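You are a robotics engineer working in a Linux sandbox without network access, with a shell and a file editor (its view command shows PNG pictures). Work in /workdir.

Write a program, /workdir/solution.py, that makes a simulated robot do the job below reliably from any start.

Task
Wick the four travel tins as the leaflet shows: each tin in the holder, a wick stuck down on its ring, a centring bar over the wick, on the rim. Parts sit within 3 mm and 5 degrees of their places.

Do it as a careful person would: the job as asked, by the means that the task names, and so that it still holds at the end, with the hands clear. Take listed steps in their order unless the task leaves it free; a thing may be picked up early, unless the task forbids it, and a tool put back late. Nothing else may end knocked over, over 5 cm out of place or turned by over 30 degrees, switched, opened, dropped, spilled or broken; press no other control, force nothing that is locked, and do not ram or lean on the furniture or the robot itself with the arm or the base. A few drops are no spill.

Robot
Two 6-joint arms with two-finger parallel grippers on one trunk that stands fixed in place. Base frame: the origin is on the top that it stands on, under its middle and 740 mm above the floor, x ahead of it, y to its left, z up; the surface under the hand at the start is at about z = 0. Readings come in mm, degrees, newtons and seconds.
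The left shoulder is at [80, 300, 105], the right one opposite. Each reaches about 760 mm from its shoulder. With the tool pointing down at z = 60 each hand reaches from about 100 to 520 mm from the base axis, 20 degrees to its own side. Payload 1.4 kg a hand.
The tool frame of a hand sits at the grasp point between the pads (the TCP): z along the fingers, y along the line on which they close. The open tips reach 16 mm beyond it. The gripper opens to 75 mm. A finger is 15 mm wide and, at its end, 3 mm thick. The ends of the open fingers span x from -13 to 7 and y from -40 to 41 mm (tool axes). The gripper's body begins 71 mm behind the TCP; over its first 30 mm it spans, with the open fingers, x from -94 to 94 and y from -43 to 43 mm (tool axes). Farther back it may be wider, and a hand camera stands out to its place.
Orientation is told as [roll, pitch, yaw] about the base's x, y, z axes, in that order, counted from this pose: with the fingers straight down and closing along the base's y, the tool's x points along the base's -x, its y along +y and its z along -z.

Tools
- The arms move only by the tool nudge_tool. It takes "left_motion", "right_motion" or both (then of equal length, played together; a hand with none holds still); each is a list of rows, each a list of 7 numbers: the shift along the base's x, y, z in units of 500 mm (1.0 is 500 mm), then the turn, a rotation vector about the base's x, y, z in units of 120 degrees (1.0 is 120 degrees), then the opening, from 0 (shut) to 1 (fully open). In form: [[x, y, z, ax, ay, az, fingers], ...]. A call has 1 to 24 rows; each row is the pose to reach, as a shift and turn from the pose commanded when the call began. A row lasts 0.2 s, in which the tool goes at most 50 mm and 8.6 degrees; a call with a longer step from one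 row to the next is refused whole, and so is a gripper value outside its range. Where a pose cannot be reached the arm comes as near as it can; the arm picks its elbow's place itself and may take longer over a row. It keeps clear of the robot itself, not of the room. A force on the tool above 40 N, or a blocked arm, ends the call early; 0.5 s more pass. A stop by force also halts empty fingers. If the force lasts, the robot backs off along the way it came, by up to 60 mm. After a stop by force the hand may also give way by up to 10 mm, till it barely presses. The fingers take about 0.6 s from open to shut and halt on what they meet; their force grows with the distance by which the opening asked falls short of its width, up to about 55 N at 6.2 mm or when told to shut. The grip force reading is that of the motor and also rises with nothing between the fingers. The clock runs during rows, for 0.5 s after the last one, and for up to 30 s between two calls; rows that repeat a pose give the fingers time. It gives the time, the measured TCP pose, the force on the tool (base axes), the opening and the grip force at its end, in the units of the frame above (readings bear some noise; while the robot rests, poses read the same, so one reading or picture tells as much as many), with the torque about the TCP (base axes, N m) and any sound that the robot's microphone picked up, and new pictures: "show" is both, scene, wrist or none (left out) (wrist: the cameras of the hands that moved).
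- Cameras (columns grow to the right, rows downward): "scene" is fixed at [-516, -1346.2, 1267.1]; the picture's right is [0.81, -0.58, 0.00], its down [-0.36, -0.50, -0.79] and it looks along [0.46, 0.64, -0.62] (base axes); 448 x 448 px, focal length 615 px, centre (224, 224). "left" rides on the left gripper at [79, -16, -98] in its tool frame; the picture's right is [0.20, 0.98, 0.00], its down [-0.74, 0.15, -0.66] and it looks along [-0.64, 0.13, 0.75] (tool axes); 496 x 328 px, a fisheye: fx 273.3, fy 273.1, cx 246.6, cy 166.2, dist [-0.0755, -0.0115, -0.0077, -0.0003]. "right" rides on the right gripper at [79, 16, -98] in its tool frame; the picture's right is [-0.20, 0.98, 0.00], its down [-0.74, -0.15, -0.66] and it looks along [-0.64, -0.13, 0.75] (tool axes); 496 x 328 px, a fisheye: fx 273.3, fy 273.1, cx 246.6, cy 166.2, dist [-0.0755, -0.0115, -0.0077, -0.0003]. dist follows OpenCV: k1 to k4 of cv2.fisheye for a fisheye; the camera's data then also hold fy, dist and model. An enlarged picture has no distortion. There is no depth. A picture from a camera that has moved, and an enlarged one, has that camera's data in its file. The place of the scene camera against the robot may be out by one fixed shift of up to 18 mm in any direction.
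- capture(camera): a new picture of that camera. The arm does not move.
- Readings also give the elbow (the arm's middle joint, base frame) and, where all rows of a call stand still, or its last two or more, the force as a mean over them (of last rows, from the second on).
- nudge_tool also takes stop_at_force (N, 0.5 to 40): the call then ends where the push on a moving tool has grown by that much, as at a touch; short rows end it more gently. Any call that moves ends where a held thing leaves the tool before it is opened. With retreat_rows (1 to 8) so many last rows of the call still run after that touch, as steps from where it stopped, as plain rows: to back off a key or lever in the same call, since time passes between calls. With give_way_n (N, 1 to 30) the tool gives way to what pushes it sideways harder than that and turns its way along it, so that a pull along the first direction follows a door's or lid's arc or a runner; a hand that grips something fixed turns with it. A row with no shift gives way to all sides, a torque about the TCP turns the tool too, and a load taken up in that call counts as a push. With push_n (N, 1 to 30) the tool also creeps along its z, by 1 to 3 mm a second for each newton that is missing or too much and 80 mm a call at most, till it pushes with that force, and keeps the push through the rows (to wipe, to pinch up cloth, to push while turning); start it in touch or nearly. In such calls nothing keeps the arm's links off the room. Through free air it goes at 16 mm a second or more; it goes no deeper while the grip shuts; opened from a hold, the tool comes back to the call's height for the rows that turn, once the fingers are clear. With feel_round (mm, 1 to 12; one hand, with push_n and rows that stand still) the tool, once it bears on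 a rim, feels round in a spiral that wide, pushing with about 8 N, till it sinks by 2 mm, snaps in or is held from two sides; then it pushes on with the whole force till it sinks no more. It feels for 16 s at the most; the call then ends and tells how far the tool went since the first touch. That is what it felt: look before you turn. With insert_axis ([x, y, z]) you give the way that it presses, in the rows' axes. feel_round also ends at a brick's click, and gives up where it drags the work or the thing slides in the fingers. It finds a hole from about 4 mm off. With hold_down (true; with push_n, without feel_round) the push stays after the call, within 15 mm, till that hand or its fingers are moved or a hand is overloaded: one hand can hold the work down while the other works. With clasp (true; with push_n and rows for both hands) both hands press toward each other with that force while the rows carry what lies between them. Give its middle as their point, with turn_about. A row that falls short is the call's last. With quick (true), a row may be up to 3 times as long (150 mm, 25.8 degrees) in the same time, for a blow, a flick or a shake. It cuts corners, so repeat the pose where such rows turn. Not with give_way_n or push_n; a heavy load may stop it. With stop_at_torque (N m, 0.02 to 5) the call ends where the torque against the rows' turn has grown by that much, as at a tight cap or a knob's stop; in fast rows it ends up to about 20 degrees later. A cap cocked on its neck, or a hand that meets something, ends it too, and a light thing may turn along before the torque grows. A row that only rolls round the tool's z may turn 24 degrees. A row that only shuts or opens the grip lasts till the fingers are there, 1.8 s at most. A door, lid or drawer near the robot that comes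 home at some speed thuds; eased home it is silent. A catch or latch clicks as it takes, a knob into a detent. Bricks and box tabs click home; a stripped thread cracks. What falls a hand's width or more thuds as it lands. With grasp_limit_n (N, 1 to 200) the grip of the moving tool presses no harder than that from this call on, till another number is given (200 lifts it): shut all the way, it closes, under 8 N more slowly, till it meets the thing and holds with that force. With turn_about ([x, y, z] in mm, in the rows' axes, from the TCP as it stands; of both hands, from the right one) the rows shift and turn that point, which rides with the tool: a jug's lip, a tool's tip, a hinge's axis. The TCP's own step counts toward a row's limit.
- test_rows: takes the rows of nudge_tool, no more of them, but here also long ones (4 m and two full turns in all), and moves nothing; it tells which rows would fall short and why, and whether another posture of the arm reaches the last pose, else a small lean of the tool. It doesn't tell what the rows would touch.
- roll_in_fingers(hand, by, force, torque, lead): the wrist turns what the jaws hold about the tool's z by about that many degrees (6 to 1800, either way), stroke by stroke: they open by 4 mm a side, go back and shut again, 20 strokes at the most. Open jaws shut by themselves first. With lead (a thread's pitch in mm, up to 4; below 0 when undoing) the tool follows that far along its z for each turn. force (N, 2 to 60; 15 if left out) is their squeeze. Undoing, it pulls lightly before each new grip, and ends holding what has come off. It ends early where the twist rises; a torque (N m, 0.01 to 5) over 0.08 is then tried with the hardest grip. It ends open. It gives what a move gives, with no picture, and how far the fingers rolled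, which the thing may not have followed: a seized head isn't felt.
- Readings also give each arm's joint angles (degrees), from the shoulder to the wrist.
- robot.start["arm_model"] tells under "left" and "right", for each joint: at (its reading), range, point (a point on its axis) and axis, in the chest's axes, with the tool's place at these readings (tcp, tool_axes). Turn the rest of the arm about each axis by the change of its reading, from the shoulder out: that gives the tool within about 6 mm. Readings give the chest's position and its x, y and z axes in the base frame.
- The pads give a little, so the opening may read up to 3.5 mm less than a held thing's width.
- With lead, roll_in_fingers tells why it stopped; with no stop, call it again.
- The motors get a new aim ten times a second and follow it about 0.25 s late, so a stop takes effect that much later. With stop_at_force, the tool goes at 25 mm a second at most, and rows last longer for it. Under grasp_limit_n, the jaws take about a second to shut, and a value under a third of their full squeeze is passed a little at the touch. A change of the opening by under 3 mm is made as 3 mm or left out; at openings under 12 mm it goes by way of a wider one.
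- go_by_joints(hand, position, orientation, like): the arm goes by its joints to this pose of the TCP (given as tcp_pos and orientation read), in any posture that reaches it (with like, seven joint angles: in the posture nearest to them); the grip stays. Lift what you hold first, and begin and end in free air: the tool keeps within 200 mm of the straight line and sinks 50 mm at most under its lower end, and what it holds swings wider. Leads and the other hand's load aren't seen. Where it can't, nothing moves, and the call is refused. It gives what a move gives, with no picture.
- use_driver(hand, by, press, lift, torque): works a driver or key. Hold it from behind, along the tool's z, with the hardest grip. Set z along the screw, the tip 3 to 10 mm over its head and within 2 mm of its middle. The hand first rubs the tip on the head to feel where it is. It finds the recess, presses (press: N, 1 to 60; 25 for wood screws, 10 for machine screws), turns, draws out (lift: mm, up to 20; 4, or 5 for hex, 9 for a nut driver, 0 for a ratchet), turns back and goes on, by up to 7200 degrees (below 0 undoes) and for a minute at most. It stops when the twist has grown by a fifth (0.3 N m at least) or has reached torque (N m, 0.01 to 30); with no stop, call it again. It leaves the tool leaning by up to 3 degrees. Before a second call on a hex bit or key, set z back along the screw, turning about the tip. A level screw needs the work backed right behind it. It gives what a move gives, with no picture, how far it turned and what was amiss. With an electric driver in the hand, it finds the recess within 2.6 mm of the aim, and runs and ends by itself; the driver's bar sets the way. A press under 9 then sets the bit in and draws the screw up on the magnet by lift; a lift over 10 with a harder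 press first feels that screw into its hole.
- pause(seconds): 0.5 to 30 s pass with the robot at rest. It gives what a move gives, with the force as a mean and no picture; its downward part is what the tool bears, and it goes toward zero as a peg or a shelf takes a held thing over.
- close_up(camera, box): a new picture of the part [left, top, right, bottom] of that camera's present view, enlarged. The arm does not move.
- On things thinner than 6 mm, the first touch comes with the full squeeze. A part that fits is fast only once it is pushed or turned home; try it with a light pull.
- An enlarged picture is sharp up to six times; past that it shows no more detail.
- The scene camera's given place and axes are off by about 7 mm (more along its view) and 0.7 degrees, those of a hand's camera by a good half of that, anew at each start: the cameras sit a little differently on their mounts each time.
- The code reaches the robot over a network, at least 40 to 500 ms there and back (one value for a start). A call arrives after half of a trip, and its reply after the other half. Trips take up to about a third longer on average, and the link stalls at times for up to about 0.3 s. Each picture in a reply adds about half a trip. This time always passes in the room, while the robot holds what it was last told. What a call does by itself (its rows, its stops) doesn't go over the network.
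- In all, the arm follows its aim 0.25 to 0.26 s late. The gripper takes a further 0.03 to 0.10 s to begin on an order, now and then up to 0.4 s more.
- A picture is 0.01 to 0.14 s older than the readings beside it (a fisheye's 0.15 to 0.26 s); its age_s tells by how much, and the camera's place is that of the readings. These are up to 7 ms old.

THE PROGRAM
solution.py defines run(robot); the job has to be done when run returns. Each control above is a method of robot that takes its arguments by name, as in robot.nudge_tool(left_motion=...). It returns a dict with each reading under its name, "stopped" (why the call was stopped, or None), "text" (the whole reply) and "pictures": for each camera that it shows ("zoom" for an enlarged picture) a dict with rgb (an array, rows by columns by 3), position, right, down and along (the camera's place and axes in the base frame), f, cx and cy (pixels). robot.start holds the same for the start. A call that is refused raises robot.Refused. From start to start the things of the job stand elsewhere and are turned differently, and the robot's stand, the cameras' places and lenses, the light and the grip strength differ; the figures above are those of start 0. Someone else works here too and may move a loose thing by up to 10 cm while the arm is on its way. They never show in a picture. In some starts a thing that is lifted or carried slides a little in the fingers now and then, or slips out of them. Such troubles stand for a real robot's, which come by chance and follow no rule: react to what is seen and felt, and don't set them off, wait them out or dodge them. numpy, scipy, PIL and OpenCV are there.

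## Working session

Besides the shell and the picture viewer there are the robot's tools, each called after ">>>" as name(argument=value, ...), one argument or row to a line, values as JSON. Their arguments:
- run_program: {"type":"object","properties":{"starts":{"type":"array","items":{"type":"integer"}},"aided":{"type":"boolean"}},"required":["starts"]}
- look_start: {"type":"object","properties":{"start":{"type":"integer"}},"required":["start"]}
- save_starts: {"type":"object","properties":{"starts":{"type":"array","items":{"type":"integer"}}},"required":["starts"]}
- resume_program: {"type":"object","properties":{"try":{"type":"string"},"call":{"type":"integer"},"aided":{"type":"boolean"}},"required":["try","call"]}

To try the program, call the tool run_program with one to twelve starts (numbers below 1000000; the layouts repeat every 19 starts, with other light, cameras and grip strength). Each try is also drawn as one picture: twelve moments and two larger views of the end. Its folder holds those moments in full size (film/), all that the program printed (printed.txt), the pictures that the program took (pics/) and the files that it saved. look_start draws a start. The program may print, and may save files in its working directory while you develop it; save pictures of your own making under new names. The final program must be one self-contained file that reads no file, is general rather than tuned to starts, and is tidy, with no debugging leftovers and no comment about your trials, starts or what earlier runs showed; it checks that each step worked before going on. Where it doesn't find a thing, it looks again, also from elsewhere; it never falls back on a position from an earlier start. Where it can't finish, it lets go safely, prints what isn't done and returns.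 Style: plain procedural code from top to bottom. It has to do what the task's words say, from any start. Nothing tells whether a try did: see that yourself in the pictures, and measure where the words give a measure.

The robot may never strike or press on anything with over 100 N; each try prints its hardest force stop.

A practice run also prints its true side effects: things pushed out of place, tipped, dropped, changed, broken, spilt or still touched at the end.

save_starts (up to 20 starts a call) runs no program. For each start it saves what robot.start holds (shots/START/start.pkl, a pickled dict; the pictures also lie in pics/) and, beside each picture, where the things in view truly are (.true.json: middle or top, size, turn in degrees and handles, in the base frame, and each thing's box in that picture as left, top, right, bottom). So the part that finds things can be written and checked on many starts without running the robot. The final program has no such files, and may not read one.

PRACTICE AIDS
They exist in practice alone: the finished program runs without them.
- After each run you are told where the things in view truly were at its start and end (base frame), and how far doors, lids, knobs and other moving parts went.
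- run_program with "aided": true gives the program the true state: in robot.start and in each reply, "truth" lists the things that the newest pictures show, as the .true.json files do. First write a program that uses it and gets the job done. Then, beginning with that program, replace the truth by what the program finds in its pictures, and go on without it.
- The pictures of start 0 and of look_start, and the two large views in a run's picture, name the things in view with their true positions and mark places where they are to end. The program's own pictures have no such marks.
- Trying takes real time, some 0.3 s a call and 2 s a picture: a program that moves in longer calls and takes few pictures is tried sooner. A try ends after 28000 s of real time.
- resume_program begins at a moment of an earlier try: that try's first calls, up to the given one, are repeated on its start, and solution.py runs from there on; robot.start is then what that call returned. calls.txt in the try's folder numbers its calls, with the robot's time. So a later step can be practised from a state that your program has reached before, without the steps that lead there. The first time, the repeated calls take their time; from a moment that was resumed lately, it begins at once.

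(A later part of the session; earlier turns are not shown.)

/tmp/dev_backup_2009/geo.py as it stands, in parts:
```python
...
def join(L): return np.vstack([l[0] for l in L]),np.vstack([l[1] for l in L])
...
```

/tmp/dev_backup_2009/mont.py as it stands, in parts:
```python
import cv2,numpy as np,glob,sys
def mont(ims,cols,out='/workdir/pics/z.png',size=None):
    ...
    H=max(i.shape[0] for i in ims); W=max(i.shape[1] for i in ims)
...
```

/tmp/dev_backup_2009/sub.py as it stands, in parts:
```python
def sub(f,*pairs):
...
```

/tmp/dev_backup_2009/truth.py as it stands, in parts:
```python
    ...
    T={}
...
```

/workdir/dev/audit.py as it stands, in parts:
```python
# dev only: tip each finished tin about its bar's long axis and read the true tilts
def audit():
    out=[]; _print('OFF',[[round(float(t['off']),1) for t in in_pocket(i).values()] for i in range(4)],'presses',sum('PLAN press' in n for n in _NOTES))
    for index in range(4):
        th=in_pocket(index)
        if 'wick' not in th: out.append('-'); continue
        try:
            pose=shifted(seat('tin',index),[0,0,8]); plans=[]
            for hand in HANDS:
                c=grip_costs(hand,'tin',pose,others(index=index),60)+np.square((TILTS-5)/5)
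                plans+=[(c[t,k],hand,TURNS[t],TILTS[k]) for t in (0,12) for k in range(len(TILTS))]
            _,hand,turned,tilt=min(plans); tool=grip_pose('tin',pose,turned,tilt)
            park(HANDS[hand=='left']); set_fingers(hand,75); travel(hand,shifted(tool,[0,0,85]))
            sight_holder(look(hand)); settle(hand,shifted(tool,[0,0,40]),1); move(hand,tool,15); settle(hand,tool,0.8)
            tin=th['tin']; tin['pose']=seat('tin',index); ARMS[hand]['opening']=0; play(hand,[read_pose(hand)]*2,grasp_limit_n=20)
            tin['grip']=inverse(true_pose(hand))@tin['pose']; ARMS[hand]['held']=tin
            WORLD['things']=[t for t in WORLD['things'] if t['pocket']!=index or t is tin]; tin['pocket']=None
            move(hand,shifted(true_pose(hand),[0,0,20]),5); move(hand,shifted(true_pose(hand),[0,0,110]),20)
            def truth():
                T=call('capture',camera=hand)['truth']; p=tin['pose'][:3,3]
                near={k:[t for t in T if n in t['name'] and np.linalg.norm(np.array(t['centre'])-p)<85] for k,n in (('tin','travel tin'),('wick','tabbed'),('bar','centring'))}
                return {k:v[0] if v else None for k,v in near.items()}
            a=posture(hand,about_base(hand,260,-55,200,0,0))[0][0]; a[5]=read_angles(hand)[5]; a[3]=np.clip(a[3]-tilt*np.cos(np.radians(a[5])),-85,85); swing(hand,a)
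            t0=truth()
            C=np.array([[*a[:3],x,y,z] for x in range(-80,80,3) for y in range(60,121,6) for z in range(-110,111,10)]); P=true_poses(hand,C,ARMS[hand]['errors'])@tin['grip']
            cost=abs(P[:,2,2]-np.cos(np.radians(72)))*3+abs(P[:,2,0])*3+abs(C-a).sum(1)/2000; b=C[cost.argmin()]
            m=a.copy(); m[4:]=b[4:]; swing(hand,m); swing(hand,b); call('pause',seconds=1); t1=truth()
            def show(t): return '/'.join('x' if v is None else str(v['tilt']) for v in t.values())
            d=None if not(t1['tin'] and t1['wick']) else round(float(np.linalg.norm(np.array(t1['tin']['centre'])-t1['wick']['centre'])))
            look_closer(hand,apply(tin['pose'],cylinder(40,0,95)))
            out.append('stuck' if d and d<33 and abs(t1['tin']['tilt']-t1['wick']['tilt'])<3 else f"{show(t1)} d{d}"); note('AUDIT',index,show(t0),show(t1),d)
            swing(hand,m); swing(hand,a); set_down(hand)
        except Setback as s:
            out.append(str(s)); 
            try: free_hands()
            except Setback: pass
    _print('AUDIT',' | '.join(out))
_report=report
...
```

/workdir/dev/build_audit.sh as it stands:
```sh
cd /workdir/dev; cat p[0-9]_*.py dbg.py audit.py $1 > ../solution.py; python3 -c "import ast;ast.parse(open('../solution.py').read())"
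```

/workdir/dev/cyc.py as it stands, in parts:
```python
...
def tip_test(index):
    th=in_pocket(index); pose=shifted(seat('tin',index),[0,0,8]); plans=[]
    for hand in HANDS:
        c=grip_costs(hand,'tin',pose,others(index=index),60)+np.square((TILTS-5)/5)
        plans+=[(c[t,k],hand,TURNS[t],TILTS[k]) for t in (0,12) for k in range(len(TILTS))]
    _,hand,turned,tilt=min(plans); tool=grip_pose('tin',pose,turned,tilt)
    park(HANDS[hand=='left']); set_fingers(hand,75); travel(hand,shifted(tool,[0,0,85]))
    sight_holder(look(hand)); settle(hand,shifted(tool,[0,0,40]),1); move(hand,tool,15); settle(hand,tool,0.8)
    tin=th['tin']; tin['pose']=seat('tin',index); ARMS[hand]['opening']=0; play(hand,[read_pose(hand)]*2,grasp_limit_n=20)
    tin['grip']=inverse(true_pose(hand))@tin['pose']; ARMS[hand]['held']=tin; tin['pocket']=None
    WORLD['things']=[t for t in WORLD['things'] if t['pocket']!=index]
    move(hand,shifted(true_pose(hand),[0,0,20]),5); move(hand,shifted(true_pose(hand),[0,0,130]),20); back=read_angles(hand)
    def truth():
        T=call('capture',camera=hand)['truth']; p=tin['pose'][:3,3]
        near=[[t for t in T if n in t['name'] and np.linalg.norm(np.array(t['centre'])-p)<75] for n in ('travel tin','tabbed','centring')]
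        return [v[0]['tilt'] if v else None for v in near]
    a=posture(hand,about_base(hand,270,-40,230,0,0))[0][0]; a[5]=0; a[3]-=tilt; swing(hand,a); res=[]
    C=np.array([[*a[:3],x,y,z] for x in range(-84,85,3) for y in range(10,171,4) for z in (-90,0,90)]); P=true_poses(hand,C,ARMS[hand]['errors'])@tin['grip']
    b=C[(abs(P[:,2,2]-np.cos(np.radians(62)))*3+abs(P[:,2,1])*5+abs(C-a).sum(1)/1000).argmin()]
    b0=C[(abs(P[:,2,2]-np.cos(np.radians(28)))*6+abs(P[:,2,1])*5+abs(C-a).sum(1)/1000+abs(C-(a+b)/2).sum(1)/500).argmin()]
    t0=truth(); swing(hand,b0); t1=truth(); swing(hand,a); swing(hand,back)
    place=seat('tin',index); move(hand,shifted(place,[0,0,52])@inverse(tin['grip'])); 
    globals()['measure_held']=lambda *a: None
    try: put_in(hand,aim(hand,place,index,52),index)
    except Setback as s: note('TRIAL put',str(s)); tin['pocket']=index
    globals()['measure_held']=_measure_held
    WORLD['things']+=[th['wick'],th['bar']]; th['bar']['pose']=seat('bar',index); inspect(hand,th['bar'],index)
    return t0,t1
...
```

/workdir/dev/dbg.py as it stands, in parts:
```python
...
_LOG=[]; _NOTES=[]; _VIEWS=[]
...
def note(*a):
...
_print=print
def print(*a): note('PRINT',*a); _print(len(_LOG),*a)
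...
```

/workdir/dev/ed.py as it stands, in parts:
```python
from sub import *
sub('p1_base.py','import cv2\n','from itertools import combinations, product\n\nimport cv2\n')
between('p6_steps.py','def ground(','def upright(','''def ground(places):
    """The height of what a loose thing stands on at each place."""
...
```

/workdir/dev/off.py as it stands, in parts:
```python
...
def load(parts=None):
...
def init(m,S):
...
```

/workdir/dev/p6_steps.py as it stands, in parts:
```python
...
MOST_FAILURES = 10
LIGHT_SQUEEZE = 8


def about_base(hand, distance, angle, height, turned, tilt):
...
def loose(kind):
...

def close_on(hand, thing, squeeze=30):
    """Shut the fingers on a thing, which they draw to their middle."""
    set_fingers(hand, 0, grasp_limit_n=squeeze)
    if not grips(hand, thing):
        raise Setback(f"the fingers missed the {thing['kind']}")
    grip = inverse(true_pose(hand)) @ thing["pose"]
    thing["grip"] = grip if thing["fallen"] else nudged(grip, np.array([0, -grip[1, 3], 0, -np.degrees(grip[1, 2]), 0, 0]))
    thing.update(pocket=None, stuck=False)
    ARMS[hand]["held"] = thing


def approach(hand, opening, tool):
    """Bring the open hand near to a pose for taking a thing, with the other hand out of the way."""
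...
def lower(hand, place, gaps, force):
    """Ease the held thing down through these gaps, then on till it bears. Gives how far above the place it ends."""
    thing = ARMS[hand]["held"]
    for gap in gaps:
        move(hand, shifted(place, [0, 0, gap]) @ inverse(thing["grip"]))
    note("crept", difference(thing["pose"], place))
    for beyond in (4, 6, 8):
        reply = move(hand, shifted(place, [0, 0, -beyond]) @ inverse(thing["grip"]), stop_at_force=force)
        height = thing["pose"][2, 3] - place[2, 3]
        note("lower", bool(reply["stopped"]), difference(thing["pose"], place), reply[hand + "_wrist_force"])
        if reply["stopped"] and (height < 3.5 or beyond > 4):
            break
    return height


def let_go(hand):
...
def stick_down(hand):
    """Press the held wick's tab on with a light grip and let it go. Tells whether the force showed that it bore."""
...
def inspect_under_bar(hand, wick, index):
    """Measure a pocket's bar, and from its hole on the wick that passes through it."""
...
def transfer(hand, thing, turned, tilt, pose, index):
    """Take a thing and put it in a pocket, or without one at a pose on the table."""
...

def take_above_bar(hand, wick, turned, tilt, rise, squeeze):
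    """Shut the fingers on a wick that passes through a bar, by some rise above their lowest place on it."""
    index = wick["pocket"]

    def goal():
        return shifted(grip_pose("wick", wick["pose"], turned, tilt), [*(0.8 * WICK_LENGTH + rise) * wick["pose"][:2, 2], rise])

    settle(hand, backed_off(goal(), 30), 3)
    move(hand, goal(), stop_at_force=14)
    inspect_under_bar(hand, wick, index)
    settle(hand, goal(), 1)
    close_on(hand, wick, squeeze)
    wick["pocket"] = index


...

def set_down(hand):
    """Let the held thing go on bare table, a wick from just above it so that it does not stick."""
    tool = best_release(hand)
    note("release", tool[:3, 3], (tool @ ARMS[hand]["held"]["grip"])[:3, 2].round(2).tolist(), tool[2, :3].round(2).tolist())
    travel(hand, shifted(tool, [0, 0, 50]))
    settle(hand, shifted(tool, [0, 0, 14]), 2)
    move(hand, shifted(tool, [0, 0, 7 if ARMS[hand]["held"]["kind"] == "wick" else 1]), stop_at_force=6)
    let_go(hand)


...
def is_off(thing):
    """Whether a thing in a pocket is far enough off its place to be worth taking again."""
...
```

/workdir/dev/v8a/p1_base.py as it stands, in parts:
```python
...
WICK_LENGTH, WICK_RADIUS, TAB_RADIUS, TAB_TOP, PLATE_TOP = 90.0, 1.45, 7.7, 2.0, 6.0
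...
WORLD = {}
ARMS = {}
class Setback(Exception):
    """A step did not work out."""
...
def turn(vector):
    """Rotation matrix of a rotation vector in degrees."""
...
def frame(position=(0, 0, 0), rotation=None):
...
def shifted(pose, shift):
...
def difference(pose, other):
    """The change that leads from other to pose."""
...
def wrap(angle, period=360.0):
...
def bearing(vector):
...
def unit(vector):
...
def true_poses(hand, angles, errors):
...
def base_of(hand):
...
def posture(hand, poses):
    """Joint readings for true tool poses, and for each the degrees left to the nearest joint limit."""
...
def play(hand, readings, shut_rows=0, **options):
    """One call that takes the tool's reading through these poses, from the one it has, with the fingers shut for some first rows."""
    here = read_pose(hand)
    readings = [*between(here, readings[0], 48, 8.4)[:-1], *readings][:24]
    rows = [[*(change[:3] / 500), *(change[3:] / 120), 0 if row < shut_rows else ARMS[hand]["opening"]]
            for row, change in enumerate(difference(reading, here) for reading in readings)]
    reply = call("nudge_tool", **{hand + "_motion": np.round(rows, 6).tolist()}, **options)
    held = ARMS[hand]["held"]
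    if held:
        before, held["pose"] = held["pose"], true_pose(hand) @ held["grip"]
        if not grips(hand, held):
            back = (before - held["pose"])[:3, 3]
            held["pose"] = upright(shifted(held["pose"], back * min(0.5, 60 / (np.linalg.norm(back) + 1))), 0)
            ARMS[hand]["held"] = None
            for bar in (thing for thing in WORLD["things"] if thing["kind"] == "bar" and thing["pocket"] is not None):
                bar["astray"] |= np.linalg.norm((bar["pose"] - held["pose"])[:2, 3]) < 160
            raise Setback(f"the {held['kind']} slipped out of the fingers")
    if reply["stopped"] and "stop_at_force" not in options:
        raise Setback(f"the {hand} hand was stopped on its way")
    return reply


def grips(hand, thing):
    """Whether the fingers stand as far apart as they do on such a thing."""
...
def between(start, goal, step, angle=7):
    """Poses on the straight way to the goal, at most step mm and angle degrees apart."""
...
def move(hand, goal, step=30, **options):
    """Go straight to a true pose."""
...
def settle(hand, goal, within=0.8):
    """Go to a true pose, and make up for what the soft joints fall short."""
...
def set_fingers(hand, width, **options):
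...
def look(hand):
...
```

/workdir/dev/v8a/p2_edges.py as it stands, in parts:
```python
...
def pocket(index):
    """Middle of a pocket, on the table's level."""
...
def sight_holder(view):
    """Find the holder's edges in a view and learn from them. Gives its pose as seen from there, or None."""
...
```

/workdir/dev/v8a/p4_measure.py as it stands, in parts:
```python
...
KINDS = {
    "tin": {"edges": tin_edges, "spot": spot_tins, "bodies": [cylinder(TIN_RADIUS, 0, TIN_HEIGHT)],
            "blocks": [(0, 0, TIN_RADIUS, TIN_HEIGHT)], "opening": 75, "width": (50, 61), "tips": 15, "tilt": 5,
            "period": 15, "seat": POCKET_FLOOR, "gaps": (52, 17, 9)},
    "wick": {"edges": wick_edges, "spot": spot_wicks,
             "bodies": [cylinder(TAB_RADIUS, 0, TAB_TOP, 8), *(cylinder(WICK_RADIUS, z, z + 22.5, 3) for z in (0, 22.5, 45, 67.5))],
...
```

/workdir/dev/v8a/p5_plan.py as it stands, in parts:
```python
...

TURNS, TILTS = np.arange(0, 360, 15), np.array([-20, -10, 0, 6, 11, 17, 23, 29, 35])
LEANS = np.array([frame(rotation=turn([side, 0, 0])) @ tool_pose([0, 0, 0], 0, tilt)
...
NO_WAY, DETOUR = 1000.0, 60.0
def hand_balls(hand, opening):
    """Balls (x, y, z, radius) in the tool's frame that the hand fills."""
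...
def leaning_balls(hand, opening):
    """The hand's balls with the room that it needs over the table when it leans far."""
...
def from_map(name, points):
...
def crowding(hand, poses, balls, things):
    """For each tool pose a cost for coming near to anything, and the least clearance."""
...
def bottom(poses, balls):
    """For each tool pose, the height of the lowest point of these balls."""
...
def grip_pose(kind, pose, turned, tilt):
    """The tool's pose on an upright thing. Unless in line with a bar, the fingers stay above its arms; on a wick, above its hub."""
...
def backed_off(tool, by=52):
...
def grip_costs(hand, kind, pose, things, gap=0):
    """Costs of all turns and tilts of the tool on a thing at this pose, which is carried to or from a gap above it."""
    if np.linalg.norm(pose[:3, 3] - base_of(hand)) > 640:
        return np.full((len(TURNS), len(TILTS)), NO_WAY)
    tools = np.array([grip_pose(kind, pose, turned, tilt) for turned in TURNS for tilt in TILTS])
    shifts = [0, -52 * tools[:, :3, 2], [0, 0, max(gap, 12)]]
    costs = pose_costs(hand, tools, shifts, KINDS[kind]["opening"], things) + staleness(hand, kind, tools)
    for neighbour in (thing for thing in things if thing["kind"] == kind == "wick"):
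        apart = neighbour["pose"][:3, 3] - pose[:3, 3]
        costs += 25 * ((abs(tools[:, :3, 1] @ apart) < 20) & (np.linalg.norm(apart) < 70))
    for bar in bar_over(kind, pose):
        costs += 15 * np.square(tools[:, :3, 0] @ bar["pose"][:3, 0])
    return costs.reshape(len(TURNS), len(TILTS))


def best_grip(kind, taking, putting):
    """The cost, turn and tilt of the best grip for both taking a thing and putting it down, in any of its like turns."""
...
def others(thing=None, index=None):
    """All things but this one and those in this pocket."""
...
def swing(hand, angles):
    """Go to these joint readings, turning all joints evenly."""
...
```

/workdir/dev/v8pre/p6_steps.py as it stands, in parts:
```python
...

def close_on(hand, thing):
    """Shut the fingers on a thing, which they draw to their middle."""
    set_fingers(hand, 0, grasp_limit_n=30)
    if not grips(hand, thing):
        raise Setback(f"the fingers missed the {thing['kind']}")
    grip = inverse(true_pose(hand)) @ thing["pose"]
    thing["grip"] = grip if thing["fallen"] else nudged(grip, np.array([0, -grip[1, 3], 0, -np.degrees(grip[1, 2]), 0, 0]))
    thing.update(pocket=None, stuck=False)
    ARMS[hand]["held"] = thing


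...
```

```bash
cd /workdir/dev; cat p4_measure.py; sed -n 1,60p p4_tumbled.py
```

```text
# ---------------------------------------------------------------- measuring things closely

def tin_edges(eye):
    """The edges of a tin that an eye at this place of the tin's frame sees."""
    rim = circle([0, 0, TIN_HEIGHT], TIN_RADIUS, 96, RIM_EDGE)
    far = unit(rim[0][:, :2]) @ unit(eye[:2]) < -0.7
    edges = [only(rim, ~far), (*only(rim, far)[:2], ANY_EDGE)]
    for ring in (circle([0, 0, TIN_FLOOR], RING_OUTSIDE, 32, DARK_EDGE), circle([0, 0, TIN_FLOOR], RING_INSIDE, 32, LIGHT_EDGE)):
        edges.append(only(ring, np.hypot(*seen_at(eye, ring[0], TIN_HEIGHT).T[:2]) < TIN_RADIUS - 2))
    return edges


def flank_edges(eye, radius, low, high, count, look_as):
    """The two sides of an upright rod."""
    side = radius * unit(np.cross([0, 0, 1], eye))
    return [line(side + [0, 0, low], side + [0, 0, high], count, look_as), line([0, 0, high] - side, [0, 0, low] - side, count, look_as)]


def tip_edge(eye):
    """The rounded end of a wick."""
    centre = np.array([0, 0, WICK_LENGTH - WICK_RADIUS])
    side = unit(np.cross([0, 0, 1], eye - centre))
    up = np.cross(unit(eye - centre), side)
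    angle = np.linspace(-0.8, 0.8, 7)[:, None]
    return centre + WICK_RADIUS * (up * np.cos(angle) + side * np.sin(angle)), side * np.cos(angle) - up * np.sin(angle), ANY_EDGE


def wick_edges(eye):
    tab = circle([0, 0, TAB_TOP], TAB_RADIUS, 64, ANY_EDGE)
    facing = unit(tab[0][:, :2]) @ unit(eye[:2])
    return [only(tab, (facing < 0.5) & (facing > -0.95)), tip_edge(eye), *flank_edges(eye, WICK_RADIUS, 10, WICK_LENGTH - 4, 24, ANY_EDGE)]


def seen_at(eye, points, height):
    """Where the lines of sight through these points pass a height."""
    return points + (eye - points) * (height - points[:, 2:]) / (eye[2] - points[:, 2:])


def bar_edges(eye):
    """The outline of a bar, and the top of its hub."""
    top = circle([0, 0, BAR_HEIGHT], HUB_RADIUS, 40, ANY_EDGE)
    far = top[0][:, :2] @ eye[:2] < HUB_RADIUS ** 2
    edges = [only(top, ~far & (np.arange(40) % 2 == 0)), circle([0, 0, BAR_HEIGHT], HOLE_RADIUS, 10, DARK_EDGE)]
    for edge in [(*only(top, far)[:2], ORANGE_EDGE), *flank_edges(eye, HUB_RADIUS, ARM_TOP, BAR_HEIGHT, 6, ORANGE_EDGE)]:
        edges.append(only(edge, abs(seen_at(eye, edge[0], ARM_TOP - 1)[:, 1]) > ARM_HALF_WIDTH + 2))
    for points, tangents, look_as in rectangle(ARM_LENGTH, ARM_HALF_WIDTH, ARM_TOP, 1.6, ORANGE_EDGE):
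        facing = (eye - points[0]) @ np.cross(tangents[0], [0, 0, 1])
        if facing > 0 and abs(tangents[0, 1]) > 0.5:
            points[:, 2] = 0
        elif facing > 10:
            look_as = WOOD_EDGE
        hub = np.min([np.hypot(*seen_at(eye, points, height).T[:2]) for height in np.linspace(ARM_TOP, BAR_HEIGHT, 6)], 0)
        edges.append(only((points, tangents, look_as), hub > HUB_RADIUS + 2))
    return edges


def box(half_x, half_y, low, high):
    return np.array([(a * half_x, b * half_y, z) for a in (-1, 0, 1) for b in (-1, 1) for z in (low, high)])


# For each kind of thing: its edges and convex bodies; the blocks that it fills (half length, half width, rounding, height);
# the opening to take it with and the widths read on it; the height of the fingertips on it and the tool's best tilt;
# the turn that leaves it the same; its height in a pocket; and the gaps over that place to arrive at, to aim from and to be in by.
KINDS = {
    "tin": {"edges": tin_edges, "spot": spot_tins, "bodies": [cylinder(TIN_RADIUS, 0, TIN_HEIGHT)],
            "blocks": [(0, 0, TIN_RADIUS, TIN_HEIGHT)], "opening": 75, "width": (50, 61), "tips": 15, "tilt": 5,
            "period": 15, "seat": POCKET_FLOOR, "gaps": (52, 17, 9)},
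    "wick": {"edges": wick_edges, "spot": spot_wicks,
             "bodies": [cylinder(TAB_RADIUS, 0, TAB_TOP, 8), *(cylinder(WICK_RADIUS, z, z + 22.5, 3) for z in (0, 22.5, 45, 67.5))],
             "blocks": [(0, 0, 3, WICK_LENGTH)], "opening": 24, "width": (0.6, 4), "tips": 53, "tilt": 11,
             "period": 15, "seat": POCKET_FLOOR + TIN_FLOOR, "gaps": (55, 8, 0)},
    "bar": {"edges": bar_edges, "spot": spot_bars,
            "bodies": [box(ARM_LENGTH, ARM_HALF_WIDTH, 0, ARM_TOP), cylinder(HUB_RADIUS, 0, BAR_HEIGHT, 8)],
            "blocks": [(ARM_LENGTH, ARM_HALF_WIDTH, 0, ARM_TOP), (0, 0, HUB_RADIUS, BAR_HEIGHT)], "opening": 36, "width": (14.5, 20),
            "tips": 4.5, "tilt": 5, "period": 180, "seat": POCKET_FLOOR + TIN_HEIGHT - LIP_DEPTH, "gaps": (72, 13, 5)},
}


def bodies_of(thing):
    return [apply(thing["pose"], body) for body in KINDS[thing["kind"]]["bodies"]]


def in_pocket(index):
    """The things that have been put in a pocket, by their kind."""
    return {thing["kind"]: thing for thing in WORLD["things"] if thing["pocket"] == index}


def bar_over(kind, pose):
    """The bar, if any, that lies on the rim over a tin or wick at this pose, as a list."""
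    return [thing for thing in WORLD["things"] if thing["kind"] == "bar" != kind and thing["pocket"] is not None
            and np.linalg.norm((thing["pose"] - pose)[:2, 3]) < 20]


def measure(view, kind, guess, sizes, bodies=(), pivot=None):
    """A thing's pose in a view and the share of its edges found, from a guess and the doubt in it (mm and degrees, about a pivot)."""
    pivot = frame(guess[:3, 3]) if pivot is None else pivot
    to_pivot, from_pivot = inverse(view["camera"]) @ pivot, inverse(pivot) @ guess

    def placing(change):
        return to_pivot @ frame(change[:3], turn(change[3:])) @ from_pivot

    def edges_at(change):
        return KINDS[kind]["edges"](inverse(placing(change))[:3, 3])

    hidden = hand_mask(view) | outline_mask(view, sum(map(bodies_of, bar_over(kind, guess)), list(bodies)))
    scale = view["f"] / np.linalg.norm(placing(np.zeros(6))[:3, 3])
    starts = np.random.default_rng(0).normal(size=(int(60 * sizes[0] ** 2), 6)) * sizes
    rough = rough_fits(view, edges_at(np.zeros(6)), np.array([placing(start) for start in starts]), 1.2 * scale)
    reaches = [max(3, round(scale * reach)) for reach in (2.5, 1.6, 1, 0.7, 0.5, 0.5)]
    fits = [fit_shape(view, edges_at(start), placing, np.diag(np.square(sizes)), reaches, hidden, start)
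            for start in [np.zeros(6), *starts[np.argsort(-rough)[:4]]]]
    change, _, agree, share = max(fits, key=lambda fit: fit[2])
    return view["camera"] @ placing(change), share if agree >= 25 else 0


def is_threaded(view, pose):
    """Whether a pale wick shows in front of the hub of a bar at this pose."""
    red, light, _ = colours_at(against_table(view), project(view, apply(pose, cylinder(1.2, BAR_HEIGHT + 4, BAR_HEIGHT + 8)))).T
    return np.mean(red - light < 0.55) > 0.2


# ---------------------------------------------------------------- finding things however they lie

# For each kind: its rods (radius, from z, to z), hollows of the same form, bricks (lower and upper corner) and points of its core;
# the holds on it (pose of the pads, their depth beyond the TCP, turns of the tool, least and greatest tilt) and the openings for them;
# and the lean from which it still rights itself.
SHAPES = {
    "tin": {"rods": [(TIN_RADIUS, 0, TIN_HEIGHT)], "hollows": [(TIN_RADIUS - 1.5, TIN_FLOOR, 60), (RING_INSIDE + 0.7, TIN_FLOOR, 60)],
            "bricks": [], "core": np.zeros((0, 3)),
            "holds": [(frame([0, 0, z]), depth, range(0, 360, 15), 0, 180) for z, depth in ((20, 5), (25, 9))],
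            "openings": (75,), "topples": 35},
    "wick": {"rods": [(TAB_RADIUS, 0.5, 1.5), (WICK_RADIUS, TAB_TOP, WICK_LENGTH)], "hollows": [],
             "bricks": [], "core": np.linspace([0, 0, 8], [0, 0, 86], 9),
             "holds": [(frame([0, 0, z]), 11, range(0, 360, 15), 0, 140) for z in (35, 52, 70)],
             "openings": (24, 13), "topples": 10},
    "bar": {"rods": [(HUB_RADIUS, LIP_DEPTH, BAR_HEIGHT)], "hollows": [(HOLE_RADIUS, BAR_HEIGHT, 60), (6.3, LIP_DEPTH, LIP_DEPTH)],
            "bricks": [((-ARM_LENGTH, -ARM_HALF_WIDTH, LIP_DEPTH), (ARM_LENGTH, ARM_HALF_WIDTH, ARM_TOP)),
                       *(((x, -ARM_HALF_WIDTH, 0), (x + 3, ARM_HALF_WIDTH, ARM_TOP)) for x in (-ARM_LENGTH, ARM_LENGTH - 3))],
            "core": np.linspace([-32, 0, 7.5], [32, 0, 7.5], 9),
            "holds": [(frame([0, 0, 18]), 11, (90, 270), 0, 70), (frame([0, 0, 19.5]), 11, (90, 270), 80, 110),
                      (frame([0, 0, 14], turn([90, 0, 0])), 12, (0, 180), 0, 180),
                      *((frame([x, 0, z]), 10, (0, 180), 0, 180) for x, z in ((0, 11), (-27, 7), (27, 7))),
                      *((frame([x, 0, 7.5], turn([roll, 0, 0])), 10, (0, 180), 0, 180) for x in (-25, 25) for roll in (45, 90, 135))],
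            "openings": (36, 26), "topples": 20},
}
SIGHTS = unit(np.array([(np.sqrt(1 - z * z) * np.cos(2.4 * k), np.sqrt(1 - z * z) * np.sin(2.4 * k), z)
                        for k, z in enumerate(np.linspace(-0.998, 0.998, 400))]))


def is_solid(shape, points):
    """Which points lie well inside a shape."""
    radius, z = np.hypot(points[..., 0], points[..., 1]), points[..., 2]
    solid = np.zeros(z.shape, bool)
    for size, low, high in shape["rods"]:
        solid |= (radius < size - 0.4) & (z > low + 0.2) & (z < high - 0.2)
    for low, high in shape["bricks"]:
        solid |= ((points > np.add(low, 0.2)) & (points < np.add(high, -0.2))).all(-1)
    for size, low, high in shape["hollows"]:
        solid &= (radius > size + 0.2) | (z < low - 0.2) | (z > high)
    return solid


def outlines(kind):
    """For each direction of sight, a kind's visible edges as 64 pieces: their middles and their courses."""
    shape = SHAPES[kind]
    if "outlines" not in shape:
        ends = [(size, z) for size, *heights in shape["rods"] for z in heights] + [hollow[:2] for hollow in shape["hollows"]]
        edges = [circle([0, 0, z], size, int(np.pi * size), None) for size, z in ends]
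        for corners in (np.array(list(product(*zip(*brick)))) for brick in shape["bricks"]):
            edges += [line(a, b, int(np.linalg.norm(b - a) / 2), None) for a, b in combinations(corners, 2) if (a != b).sum() == 1]
        shape["outlines"] = []
        for eye in 250 * SIGHTS:
            flanks = [edge for rod in shape["rods"] for edge in flank_edges(eye, *rod, int((rod[2] - rod[1]) / 2), None)]
            points, tangents, _ = joined(edges + flanks)
            shown = np.flatnonzero(~is_solid(shape, points + unit(eye - points) * np.arange(0, 72, 0.8)[:, None, None]).any(0))
            chosen = shown[np.linspace(0, len(shown) - 1, 64).astype(int)]
            shape["outlines"].append((points[chosen], tangents[chosen] * len(shown) / 32))
        shape["outlines"] = np.array(shape["outlines"], np.float32)
    return shape["outlines"]
```

```bash
cd /workdir/dev; export OMP_NUM_THREADS=1 OPENBLAS_NUM_THREADS=1; cat > /tmp/far.py <<'E'
import sys; sys.path.insert(0,'/workdir/dev')
from off import *
m=load(); init(m,163); D=pickle.load(open('/workdir/runs/048_start163/log.pkl','rb'))
for h in m.HANDS: m.ARMS[h].update(D['arms'][h]); m.ARMS[h]['tried']={k:[] for k in m.KINDS}
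m.WORLD.update(D['world']); m.WORLD['things']=D['views'][59]['things']
tin=[t for t in m.WORLD['things'] if t['kind']=='tin' and t['pocket'] is None][0]
print(tin['pose'][:3,3],m.base_of('left'),np.linalg.norm(tin['pose'][:3,3]-m.base_of('left')))
hand='left'; out=tin['pose'][:3,3]-m.base_of(hand); b=m.bearing(out)
for dist in (580,600,620,640,660,680):
  for tilt in (29,35,40,45,50):
    pose=m.frame(m.base_of(hand)*[1,1,0]+m.unit(out*[1,1,0])*dist,m.turn([0,0,b]))
    tool=m.grip_pose('tin',pose,0,tilt); P=np.array([tool,m.backed_off(tool),m.shifted(tool,[0,0,12])])
    a,mar=m.posture(hand,P); print(dist,tilt,mar,a[0],'bottom',m.bottom(P[:1],m.leaning_balls(hand,75)),m.crowding(hand,P,m.hand_balls(hand,75),m.others(tin))[1])
print(m.ARMS['left']['range'])
E
python3 /tmp/far.py
```

```text
[624.87 113.68   0.  ] [ 27.62 290.99   2.47] 623.018268324955
580 29 [5.96 9.17 3.89] [17.8  58.57 39.92 52.13 87.04  0.21] bottom [15.81] [34.39 58.41 38.84]
580 35 [15.57 19.   14.44] [17.8  49.46 59.15 36.04 87.04  0.21] bottom [16.] [35.57 59.91 40.01]
580 40 [21.2  25.05 20.31] [17.8  44.48 70.4  24.77 87.04  0.22] bottom [16.12] [36.3  60.99 40.74]
580 45 [25.85 30.15 25.11] [17.8  40.77 79.7  14.19 87.04  0.22] bottom [10.02] [36.8  61.64 41.25]
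580 50 [29.85 34.61 29.22] [17.8  38.05 87.7   3.93 87.05  0.23] bottom [-2.19] [37.07 62.45 41.51]
600 29 [-30.    -1.97 -30.  ] [17.8  67.38 22.63 59.98 87.04  0.21] bottom [15.81] [28.7  52.72 33.15]
600 35 [ 9.17 13.87  7.63] [17.8  56.36 46.33 41.9  87.04  0.21] bottom [16.] [29.88 54.14 34.32]
600 40 [16.3  20.96 15.27] [17.8  49.92 60.61 29.08 87.04  0.22] bottom [16.12] [30.61 54.87 35.05]
600 45 [21.68 26.6  20.87] [17.8  45.5  71.35 17.77 87.05  0.23] bottom [10.02] [31.11 55.19 35.55]
600 50 [26.1  31.38 25.44] [17.8  42.33 80.21  7.1  87.05  0.23] bottom [-2.19] [31.38 55.1  35.82]
620 29 [-30. -30. -30.] [17.8  73.29 12.36 64.3  87.04  0.21] bottom [15.81] [23.01 47.03 27.45]
620 35 [ -3.16   7.   -30.  ] [17.8  69.   21.68 53.87 87.04  0.22] bottom [16.] [24.18 48.45 28.63]
620 40 [10.11 16.18  8.76] [17.8  56.57 48.23 34.77 87.04  0.22] bottom [16.12] [24.92 49.18 29.36]
620 45 [16.83 22.65 15.9 ] [17.8  50.83 61.66 22.09 87.05  0.23] bottom [10.02] [25.42 49.5  29.86]
620 50 [21.92 27.89 21.2 ] [17.8  46.99 71.84 10.76 87.05  0.23] bottom [-2.19] [25.69 49.4  30.13]
640 29 [-30. -30. -30.] [17.8  73.95 12.36 63.23 87.04  0.21] bottom [15.81] [17.03 41.34 21.48]
640 35 [-30. -30. -30.] [17.8  74.16 12.36 57.68 87.04  0.22] bottom [16.] [16.94 42.76 21.39]
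640 40 [-0.31 10.17 -5.58] [17.8  67.32 27.37 44.83 87.04  0.22] bottom [16.12] [16.86 43.49 21.3 ]
640 45 [10.77 18.12  9.57] [17.8  57.31 49.53 27.7  87.05  0.23] bottom [10.02] [16.76 43.81 21.21]
640 50 [17.08 24.03 16.26] [17.8  52.25 62.16 15.15 87.05  0.23] bottom [-2.19] [16.66 43.71 21.1 ]
660 29 [-30. -30. -30.] [17.8  74.68 12.36 62.94 87.04  0.21] bottom [15.81] [ 3.66 35.65  8.1 ]
660 35 [-30. -30. -30.] [17.8  74.79 12.36 56.41 87.04  0.22] bottom [16.] [ 7.33 37.06 11.78]
660 40 [-30.     0.29 -30.  ] [17.8  75.22 12.36 51.69 87.04  0.22] bottom [16.12] [ 8.89 37.8  13.34]
660 45 [ 1.11 12.61 -1.85] [17.8  67.25 30.21 37.03 87.05  0.23] bottom [10.02] [ 9.22 38.12 13.67]
660 50 [11.05 19.66 10.  ] [17.8  58.62 50.09 20.79 87.05  0.23] bottom [-2.19] [10.14 38.02 14.58]
680 29 [-30. -30. -30.] [17.8  75.37 12.36 63.29 87.04  0.21] bottom [15.81] [-4.07 23.69  0.38]
680 35 [-30. -30. -30.] [17.8  75.49 12.36 55.87 87.04  0.22] bottom [16.] [-2.89 28.08  1.55]
680 40 [-30. -30. -30.] [17.8  75.84 12.36 50.39 87.05  0.22] bottom [16.12] [-2.16 29.74  2.28]
680 45 [-30.     4.83 -30.  ] [17.8  64.48 37.35 31.51 87.05  0.23] bottom [10.02] [-0.92 29.46  3.52]
680 50 [ 1.6  14.46 -0.76] [17.8  68.3  31.2  29.96 87.05  0.23] bottom [-2.19] [ 0.04 28.99  4.48]
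[[-148.  173.]
 [ -88.  118.]
 [   2.  175.]
 [ -88.   88.]
 [   2.  178.]
 [-118.  118.]]
```

```bash
cd /workdir/dev; export OMP_NUM_THREADS=1 OPENBLAS_NUM_THREADS=1; python3 - <<'E'
from sub import *
sub('p6_steps.py','''        note("lower", bool(reply["stopped"]), difference(thing["pose"], place), reply[hand + "_wrist_force"])
        if reply["stopped"] and (height < 3.5 or beyond > 4):
''','''        note("lower", bool(reply["stopped"]), difference(thing["pose"], place), reply[hand + "_wrist_force"])
        if (reply["stopped"] or reply[hand + "_wrist_force"][2] > 5) and (height < 3.5 or beyond > 4):
''','''> 8.5:''','''> 9:''')
between('p6_steps.py','def take_above_bar(','def set_down(','''def reach_above_bar(hand, wick, turned, tilt, rise):
    """Bring the fingers round a wick that passes through a bar, by some rise above their lowest place on it."""
    def goal():
        return shifted(grip_pose("wick", wick["pose"], turned, tilt), [*(0.8 * WICK_LENGTH + rise) * wick["pose"][:2, 2], rise])

    settle(hand, backed_off(goal(), 30), 3)
    move(hand, goal(), stop_at_force=14)
    inspect_under_bar(hand, wick, wick["pocket"])
    settle(hand, goal(), 1)


def nip(hand, wick):
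    """Shut the fingers lightly on a wick, anew if the grip stays as hard as its first touch on so thin a thing."""
    wick["stuck"] = False
    for _ in range(3):
        set_fingers(hand, KINDS["wick"]["opening"])
        set_fingers(hand, 0, grasp_limit_n=LIGHT_SQUEEZE)
        note("nip", WORLD["now"][hand + "_finger_force"], WORLD["now"][hand + "_opening"])
        if WORLD["now"][hand + "_finger_force"] < LIGHT_SQUEEZE + 6:
            break
    if not grips(hand, wick):
        raise Setback("the fingers missed the wick")


def press_home(hand, wick, turned, tilt, index):
    """Press a wick down under its bar, having first shifted it to the ring's middle if it stands off."""
    ARMS[hand]["tried"]["wick"].append(grip_pose("wick", wick["pose"], turned, tilt))
    approach(hand, KINDS["wick"]["opening"], ARMS[hand]["tried"]["wick"][-1])
    inspect_under_bar(hand, wick, index)
    for _ in range(2):
        if is_off(wick):
            note("SHIFT")
            reach_above_bar(hand, wick, turned, tilt, 0)
            close_on(hand, wick)
            wick["pocket"] = index
            lower(hand, wick["place"], (4, 4, 2), 5)
            let_go(hand)
            inspect_under_bar(hand, wick, index)
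    reach_above_bar(hand, wick, turned, tilt, 16)
    nip(hand, wick)
    wick["stuck"] = stick_down(hand)
    inspect_under_bar(hand, wick, index)


''')
sub('p6_steps.py','''def close_on(hand, thing, squeeze=30):
    """Shut the fingers on a thing, which they draw to their middle."""
    set_fingers(hand, 0, grasp_limit_n=squeeze)''','''def close_on(hand, thing):
    """Shut the fingers on a thing, which they draw to their middle."""
    set_fingers(hand, 0, grasp_limit_n=FIRM_SQUEEZE)''','LIGHT_SQUEEZE = 8\n','FIRM_SQUEEZE, LIGHT_SQUEEZE = 30, 8\n')
sub('p1_base.py','''        if not grips(hand, held):
''','''        if not grips(hand, held) or "left the tool" in (reply["stopped"] or ""):
''')
sub('p5_plan.py','[-20, -10, 0, 6, 11, 17, 23, 29, 35]','[-20, -10, 0, 6, 11, 17, 23, 29, 35, 40, 45]','base_of(hand)) > 640:','base_of(hand)) > 680:',
'''    for neighbour in (thing for thing in things if thing["kind"] == kind == "wick"):''','''    # Leaning far lengthens the reach, but there is room for that only over bare table.
    balls = leaning_balls(hand, KINDS[kind]["opening"])
    cramped = (pose[2, 3] > 4) | (bottom(tools, balls) < 5) | (crowding(hand, tools, balls, things)[1] < 3)
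    costs += NO_WAY * (cramped & (tools[:, 2, 2] > -0.8))
    for neighbour in (thing for thing in things if thing["kind"] == kind == "wick"):''')
between('audit.py',"            a=posture(hand,about_base(hand,260","            swing(hand,m); swing(hand,a); set_down",'''            a=posture(hand,about_base(hand,270,-40,230,0,0))[0][0]; a[5]=0; a[3]-=tilt; swing(hand,a)
            C=np.array([[*a[:3],x,y,z] for x in range(-84,85,3) for y in range(10,171,4) for z in (-90,0,90)]); P=true_poses(hand,C,ARMS[hand]['errors'])@tin['grip']
            b=C[(abs(P[:,2,2]-np.cos(np.radians(62)))*3+abs(P[:,2,1])*5+abs(C-a).sum(1)/1000).argmin()]
            b0=C[(abs(P[:,2,2]-np.cos(np.radians(28)))*6+abs(P[:,2,1])*5+abs(C-a).sum(1)/1000+abs(C-(a+b)/2).sum(1)/500).argmin()]
            t0=truth(); swing(hand,b0); t1=truth()
            def show(t): return '/'.join('x' if v is None else str(v['tilt']) for v in t.values())
            out.append('stuck' if t1['tin'] and t1['wick'] and t1['tin']['tilt']>20 and abs(t1['tin']['tilt']-t1['wick']['tilt'])<2 else f"{show(t1)}"); note('AUDIT',index,show(t0),show(t1))
''')
sub('audit.py','swing(hand,m); swing(hand,a); set_down','swing(hand,a); set_down',"def audit():\n","""def audit():
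    T={}
    for n,a,r in _LOG:
        for t in r.get('truth') or []: pass
""".replace("""    T={}
    for n,a,r in _LOG:
        for t in r.get('truth') or []: pass
""",""),"            sight_holder(look(hand)); settle","""            sight_holder(look(hand)); TT=_LOG[-1][2]['truth']; true.append([min(([round(t['centre'][0]),round(t['centre'][1]),round(t['centre'][2])]+[round(wrap(t['yaw'],180))]*(n=='centring') for t in TT if n in t['name']),key=lambda q:np.hypot(*(q[:2]-pocket(index)[:2])),default=None) for n in ('travel tin','tabbed','centring')]); settle""","out=[]; ","out=[]; true=[]; ","    _print('AUDIT',","    _print('TRUE',true); _print('AUDIT',")
E
cat build_hook.sh; cat hook.py; cat build_audit.sh; grep -n "def pocket" -A4 p*.py
```

```text
cd /workdir/dev; (cat p[0-9]_*.py dbg.py; sed "s/CH_TIN/$1/;s/CH_WICK/$2/;s/CH_BAR/$3/;s/MAXDROPS/$4/" hook.py; [ -n "$5" ] && cat $5) > ../solution.py; python3 -c "import ast;ast.parse(open('../solution.py').read())"


# dev only: let things go in mid-carry
_rng=np.random.default_rng(); _DROP={'left':None,'chance':dict(tin=CH_TIN,wick=CH_WICK,bar=CH_BAR),'n':0}
_call2=call
def call(name, **a):
    hand='left' if 'left_motion' in a else 'right'
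    if name=='nudge_tool' and _DROP['left'] is not None and ARMS[hand]['held']:
        rows=a[hand+'_motion']; k=_DROP['left']; _DROP['left']-=len(rows)
        if k<len(rows):
            _DROP['left']=None; _DROP['n']+=1; op=min(1,(WORLD['now'][hand+'_opening']+22)/75)
            if _rng.random()<0.5:
                ax=read_pose(hand)[:3,1]*_rng.choice([-1,1])+read_pose(hand)[:3,0]*_rng.uniform(-1,1); ax=unit(ax*[1,1,0])*8/120; b=np.array(rows[k])
                rows=rows[:k+1]+[list(b+np.r_[0,0,min(j,3)*0.02,ax*j,0]) for j in range(1,7)]; k=len(rows); rows+=[rows[-1]]*3
            rows=[r if i<k else r[:6]+[op] for i,r in enumerate(rows[:k+3])]
            a[hand+'_motion']=rows; _call2(name,**a); note('DROP',ARMS[hand]['held']['kind'],k)
            _call2(name,**{hand+'_motion':[[0,0,0.08,0,0,0,op]]})
            return _call2(name,**{hand+'_motion':[[0]*7]*2})
    return _call2(name,**a)
_lift=lift
def lift(hand):
    t=ARMS[hand]['held']; _DROP['left']=None
    if _rng.random()<_DROP['chance'][t['kind']] and not t.get('dropped') and _DROP['n']<MAXDROPS: _DROP['left']=int(_rng.integers(3,20))
    _lift(hand)
_lower=lower
def lower(*a): _DROP['left']=None; return _lower(*a)
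_put_in=put_in
def put_in(*a): _DROP['left']=None; return _put_in(*a)
_print2=print
def print(*a):
    if 'slipped' in a[0]: note('PRINT',*a)
    else: _print2(*a)
cd /workdir/dev; cat p[0-9]_*.py dbg.py audit.py $1 > ../solution.py; python3 -c "import ast;ast.parse(open('../solution.py').read())"
p2_edges.py:147:def pocket(index):
p2_edges.py-148-    """Middle of a pocket, on the table's level."""
p2_edges.py-149-    return apply(WORLD["holder"], [0, (index - 1.5) * POCKET_PITCH, 0])
p2_edges.py-150-
p2_edges.py-151-
```

```bash
cd /workdir/dev; cat > far.py <<'E'
_survey=survey
def survey():
    _survey()
    hand='left'; plans=[]
    for tin in loose('tin'):
        tk=grip_costs(hand,'tin',tin['pose'],others(tin))
        if tk.min()>NO_WAY: continue
        for b in range(-24,20,6):
            pose=frame(base_of(hand)*[1,1,0]+turn([0,0,b])@[640,0,0],turn([0,0,b]))
            if from_map('clutter',pose[None,:3,3])[0]<55 or from_map('seen',pose[None,:3,3])[0]<0.9: continue
            c,turned,tilt=best_grip('tin',tk,grip_costs(hand,'tin',pose,others(tin),40)); plans.append((c,len(plans),tin,turned,tilt,pose))
    c,_,tin,turned,tilt,pose=min(plans); print('FAR',c,turned,tilt,pose[:2,3])
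    if c<NO_WAY: transfer(hand,tin,turned,tilt,pose,None); tin['astray']=True
E
sh build_audit.sh far.py
```

```text
(no output)
```

>>> run_program(
  starts=[163,164,167],
  aided=true,
)

```text
start 163: the program ran to its end; ended at 92 s after 62 calls; force stops 0; side effects: none; picture: runs/053_start163/film.png
truly, at the start (base frame, mm): travel tin middle [136.0, 73.0, 19.0], turned -114.0 degrees; tabbed wick middle [470.0, -57.0, 51.0], turned 79.0 degrees; centring bar middle [339.0, -458.0, 11.0], turned 171.0 degrees; travel tin middle [557.0, 113.0, 19.0], turned -158.0 degrees; tabbed wick middle [461.0, -104.0, 51.0], turned 79.0 degrees; centring bar middle [222.0, -436.0, 11.0], turned -151.0 degrees; travel tin middle [360.0, 175.0, 19.0], turned -170.0 degrees; tabbed wick middle [451.0, -151.0, 51.0], turned 79.0 degrees; centring bar middle [434.0, -312.0, 11.0], turned 33.0 degrees; travel tin middle [240.0, 57.0, 19.0], turned 56.0 degrees; tabbed wick middle [442.0, -198.0, 51.0], turned 79.0 degrees; centring bar middle [364.0, -579.0, 11.0], turned 78.0 degrees; wick plate middle [451.0, -127.0, 3.0], turned -101.0 degrees; leaflet middle [619.0, -175.0, 133.0], turned -90.0 degrees; wick spool middle [630.0, 325.0, 40.0], turned 90.0 degrees; lid carton middle [630.0, -655.0, 40.0], turned -97.0 degrees
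truly, at the end (base frame, mm): travel tin middle [136.0, 73.0, 19.0], turned -114.0 degrees; tabbed wick middle [470.0, -57.0, 51.0], turned 79.0 degrees; centring bar middle [339.0, -458.0, 11.0], turned 171.0 degrees; travel tin middle [557.0, 113.0, 19.0], turned -158.0 degrees; tabbed wick middle [461.0, -104.0, 51.0], turned 79.0 degrees; centring bar middle [222.0, -436.0, 11.0], turned -151.0 degrees; travel tin middle [360.0, 175.0, 19.0], turned -170.0 degrees; tabbed wick middle [451.0, -151.0, 51.0], turned 79.0 degrees; centring bar middle [434.0, -312.0, 11.0], turned 33.0 degrees; travel tin middle [240.0, 57.0, 19.0], turned 56.0 degrees; tabbed wick middle [442.0, -198.0, 51.0], turned 79.0 degrees; centring bar middle [364.0, -579.0, 11.0], turned 78.0 degrees; mould tube middle [340.0, 810.0, 45.0], turned 90.0 degrees; mould tube middle [340.0, 880.0, 45.0], turned 90.0 degrees; mould tube middle [408.0, 845.0, 45.0], turned 90.0 degrees
62 Traceback (most recent call last):
  File "solution.py", line 2078, in run
    try: _run(robot)
         ~~~~^^^^^^^
  File "solution.py", line 2032, in run
    survey()
    ~~~~~~^^
  File "solution.py", line 2135, in survey
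    c,_,tin,turned,tilt,pose=min(plans); print('FAR',c,turned,tilt,pose[:2,3])
                             ~~~^^^^^^^
ValueError: min() iterable argument is empty

clock 92.0 calls 62 views 26 cpu 18

start 164: the program ran to its end; ended at 918 s after 642 calls; force stops 0; side effects: none; picture: runs/053_start164/film.png
truly, at the start (base frame, mm): travel tin middle [165.0, -90.0, 19.0], turned 109.0 degrees; tabbed wick middle [447.0, -181.0, 51.0], turned 81.0 degrees; centring bar middle [244.0, -482.0, 11.0], turned -27.0 degrees; travel tin middle [277.0, 123.0, 19.0], turned -67.0 degrees; tabbed wick middle [440.0, -229.0, 51.0], turned 81.0 degrees; centring bar middle [331.0, -552.0, 11.0], turned -102.0 degrees; travel tin middle [427.0, 67.0, 19.0], turned -178.0 degrees; tabbed wick middle [432.0, -276.0, 51.0], turned 81.0 degrees; centring bar middle [213.0, -211.0, 11.0], turned 164.0 degrees; travel tin middle [288.0, 242.0, 19.0], turned 150.0 degrees; tabbed wick middle [425.0, -323.0, 51.0], turned 81.0 degrees; centring bar middle [557.0, -468.0, 11.0], turned 148.0 degrees; wick spool middle [630.0, 325.0, 40.0], turned 90.0 degrees; wick plate middle [431.0, -251.0, 3.0], turned -99.0 degrees; lid carton middle [630.0, -655.0, 40.0], turned -97.0 degrees; leaflet middle [618.0, -194.0, 133.0], turned -90.0 degrees
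truly, at the end (base frame, mm): travel tin middle [123.0, -601.0, 19.0], turned 4.0 degrees; tabbed wick middle [447.0, -181.0, 51.0], turned 81.0 degrees; centring bar middle [191.0, -71.0, 42.0], turned 62.0 degrees; tabbed wick middle [191.0, -71.0, 50.0], turned 137.0 degrees; centring bar middle [288.0, -494.0, 42.0], turned -42.0 degrees; travel tin middle [283.0, -502.0, 19.0], turned 96.0 degrees; tabbed wick middle [124.0, -602.0, 49.0], turned -11.0 degrees; centring bar middle [123.0, -602.0, 42.0], turned 109.0 degrees; travel tin middle [184.0, -67.0, 19.0], turned 165.0 degrees; tabbed wick middle [288.0, -493.0, 50.0], turned 79.0 degrees; centring bar middle [557.0, -468.0, 11.0], turned 148.0 degrees; mould tube middle [340.0, 810.0, 45.0], turned 90.0 degrees; wick plate middle [431.0, -251.0, 3.0], turned -99.0 degrees; mould tube middle [340.0, 880.0, 45.0], turned 90.0 degrees; mould tube middle [408.0, 845.0, 45.0], turned 90.0 degrees
62 FAR 68.75865857881881 330 45 [649.2 174.8]
583 Not done: pocket 2 has no tin; pocket 2 has no wick; pocket 2 has no bar.
OFF [[0.2, 0.4, 0.4], [], [0.3, 0.4, 0.2], [0.3, 0.2, 0.3]] presses 3
TRUE [[[320, -310, 25], [321, -310, 55], [319, -310, 48, 1]], [[320, -130, 25], [321, -129, 55], [320, -129, 48, 0]], [[320, -39, 25], [321, -39, 55], [321, -39, 48, 0]]]
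AUDIT stuck | - | stuck | stuck
clock 917.8 calls 642 views 191 cpu 254

start 167: the program ran to its end; ended at 1019 s after 691 calls; force stops 0; side effects: none; picture: runs/053_start167/film.png
truly, at the start (base frame, mm): travel tin middle [179.0, 20.0, 19.0], turned -140.0 degrees; tabbed wick middle [467.0, -52.0, 51.0], turned 91.0 degrees; centring bar middle [404.0, -396.0, 11.0], turned 30.0 degrees; travel tin middle [289.0, 97.0, 19.0], turned -139.0 degrees; tabbed wick middle [468.0, -100.0, 51.0], turned 91.0 degrees; centring bar middle [173.0, -269.0, 11.0], turned -158.0 degrees; travel tin middle [311.0, 247.0, 19.0], turned -83.0 degrees; tabbed wick middle [469.0, -148.0, 51.0], turned 91.0 degrees; centring bar middle [515.0, -536.0, 11.0], turned -87.0 degrees; travel tin middle [450.0, 47.0, 19.0], turned -124.0 degrees; tabbed wick middle [470.0, -196.0, 51.0], turned 91.0 degrees; centring bar middle [361.0, -476.0, 11.0], turned -143.0 degrees; wick plate middle [464.0, -124.0, 3.0], turned -89.0 degrees; leaflet middle [615.0, -183.0, 133.0], turned -91.0 degrees; wick spool middle [630.0, 325.0, 40.0], turned 90.0 degrees; lid carton middle [630.0, -655.0, 40.0], turned -97.0 degrees
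truly, at the end (base frame, mm): travel tin middle [172.0, -6.0, 19.0], turned -147.0 degrees; tabbed wick middle [188.0, -587.0, 49.0], turned 2.0 degrees; centring bar middle [179.0, -12.0, 42.0], turned 68.0 degrees; travel tin middle [310.0, -495.0, 19.0], turned 131.0 degrees; tabbed wick middle [405.0, -439.0, 49.0], turned 29.0 degrees; centring bar middle [405.0, -438.0, 42.0], turned -20.0 degrees; travel tin middle [188.0, -586.0, 19.0], turned 177.0 degrees; tabbed wick middle [179.0, -12.0, 49.0], turned 101.0 degrees; centring bar middle [188.0, -586.0, 42.0], turned -67.0 degrees; travel tin middle [405.0, -438.0, 19.0], turned 164.0 degrees; tabbed wick middle [314.0, -489.0, 50.0], turned 52.0 degrees; centring bar middle [314.0, -489.0, 42.0], turned 142.0 degrees; mould tube middle [340.0, 810.0, 45.0], turned 90.0 degrees; mould tube middle [340.0, 880.0, 45.0], turned 90.0 degrees; mould tube middle [408.0, 845.0, 45.0], turned 90.0 degrees
62 FAR 72.42582329418323 315 45 [693.8 117.7]
153 Trying again: the tin is not where it was.
173 Trying again: the tin is not where it was.
194 Trying again: the tin is not where it was.
604 All four tins are wicked.
OFF [[0.1, 0.2, 0.3], [0.4, 0.3, 0.2], [0.4, 0.2, 0.5], [0.2, 0.5, 0.2]] presses 4
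TRUE [[[320, -310, 25], [320, -310, 55], [320, -311, 48, 0]], [[320, -220, 25], [320, -220, 55], [320, -221, 48, 0]], [[320, -130, 25], [321, -131, 55], [320, -131, 48, 0]], [[320, -39, 25], [320, -40, 55], [319, -40, 48, 0]]]
AUDIT stuck | stuck | stuck | stuck
clock 1018.7 calls 691 views 179 cpu 158
```

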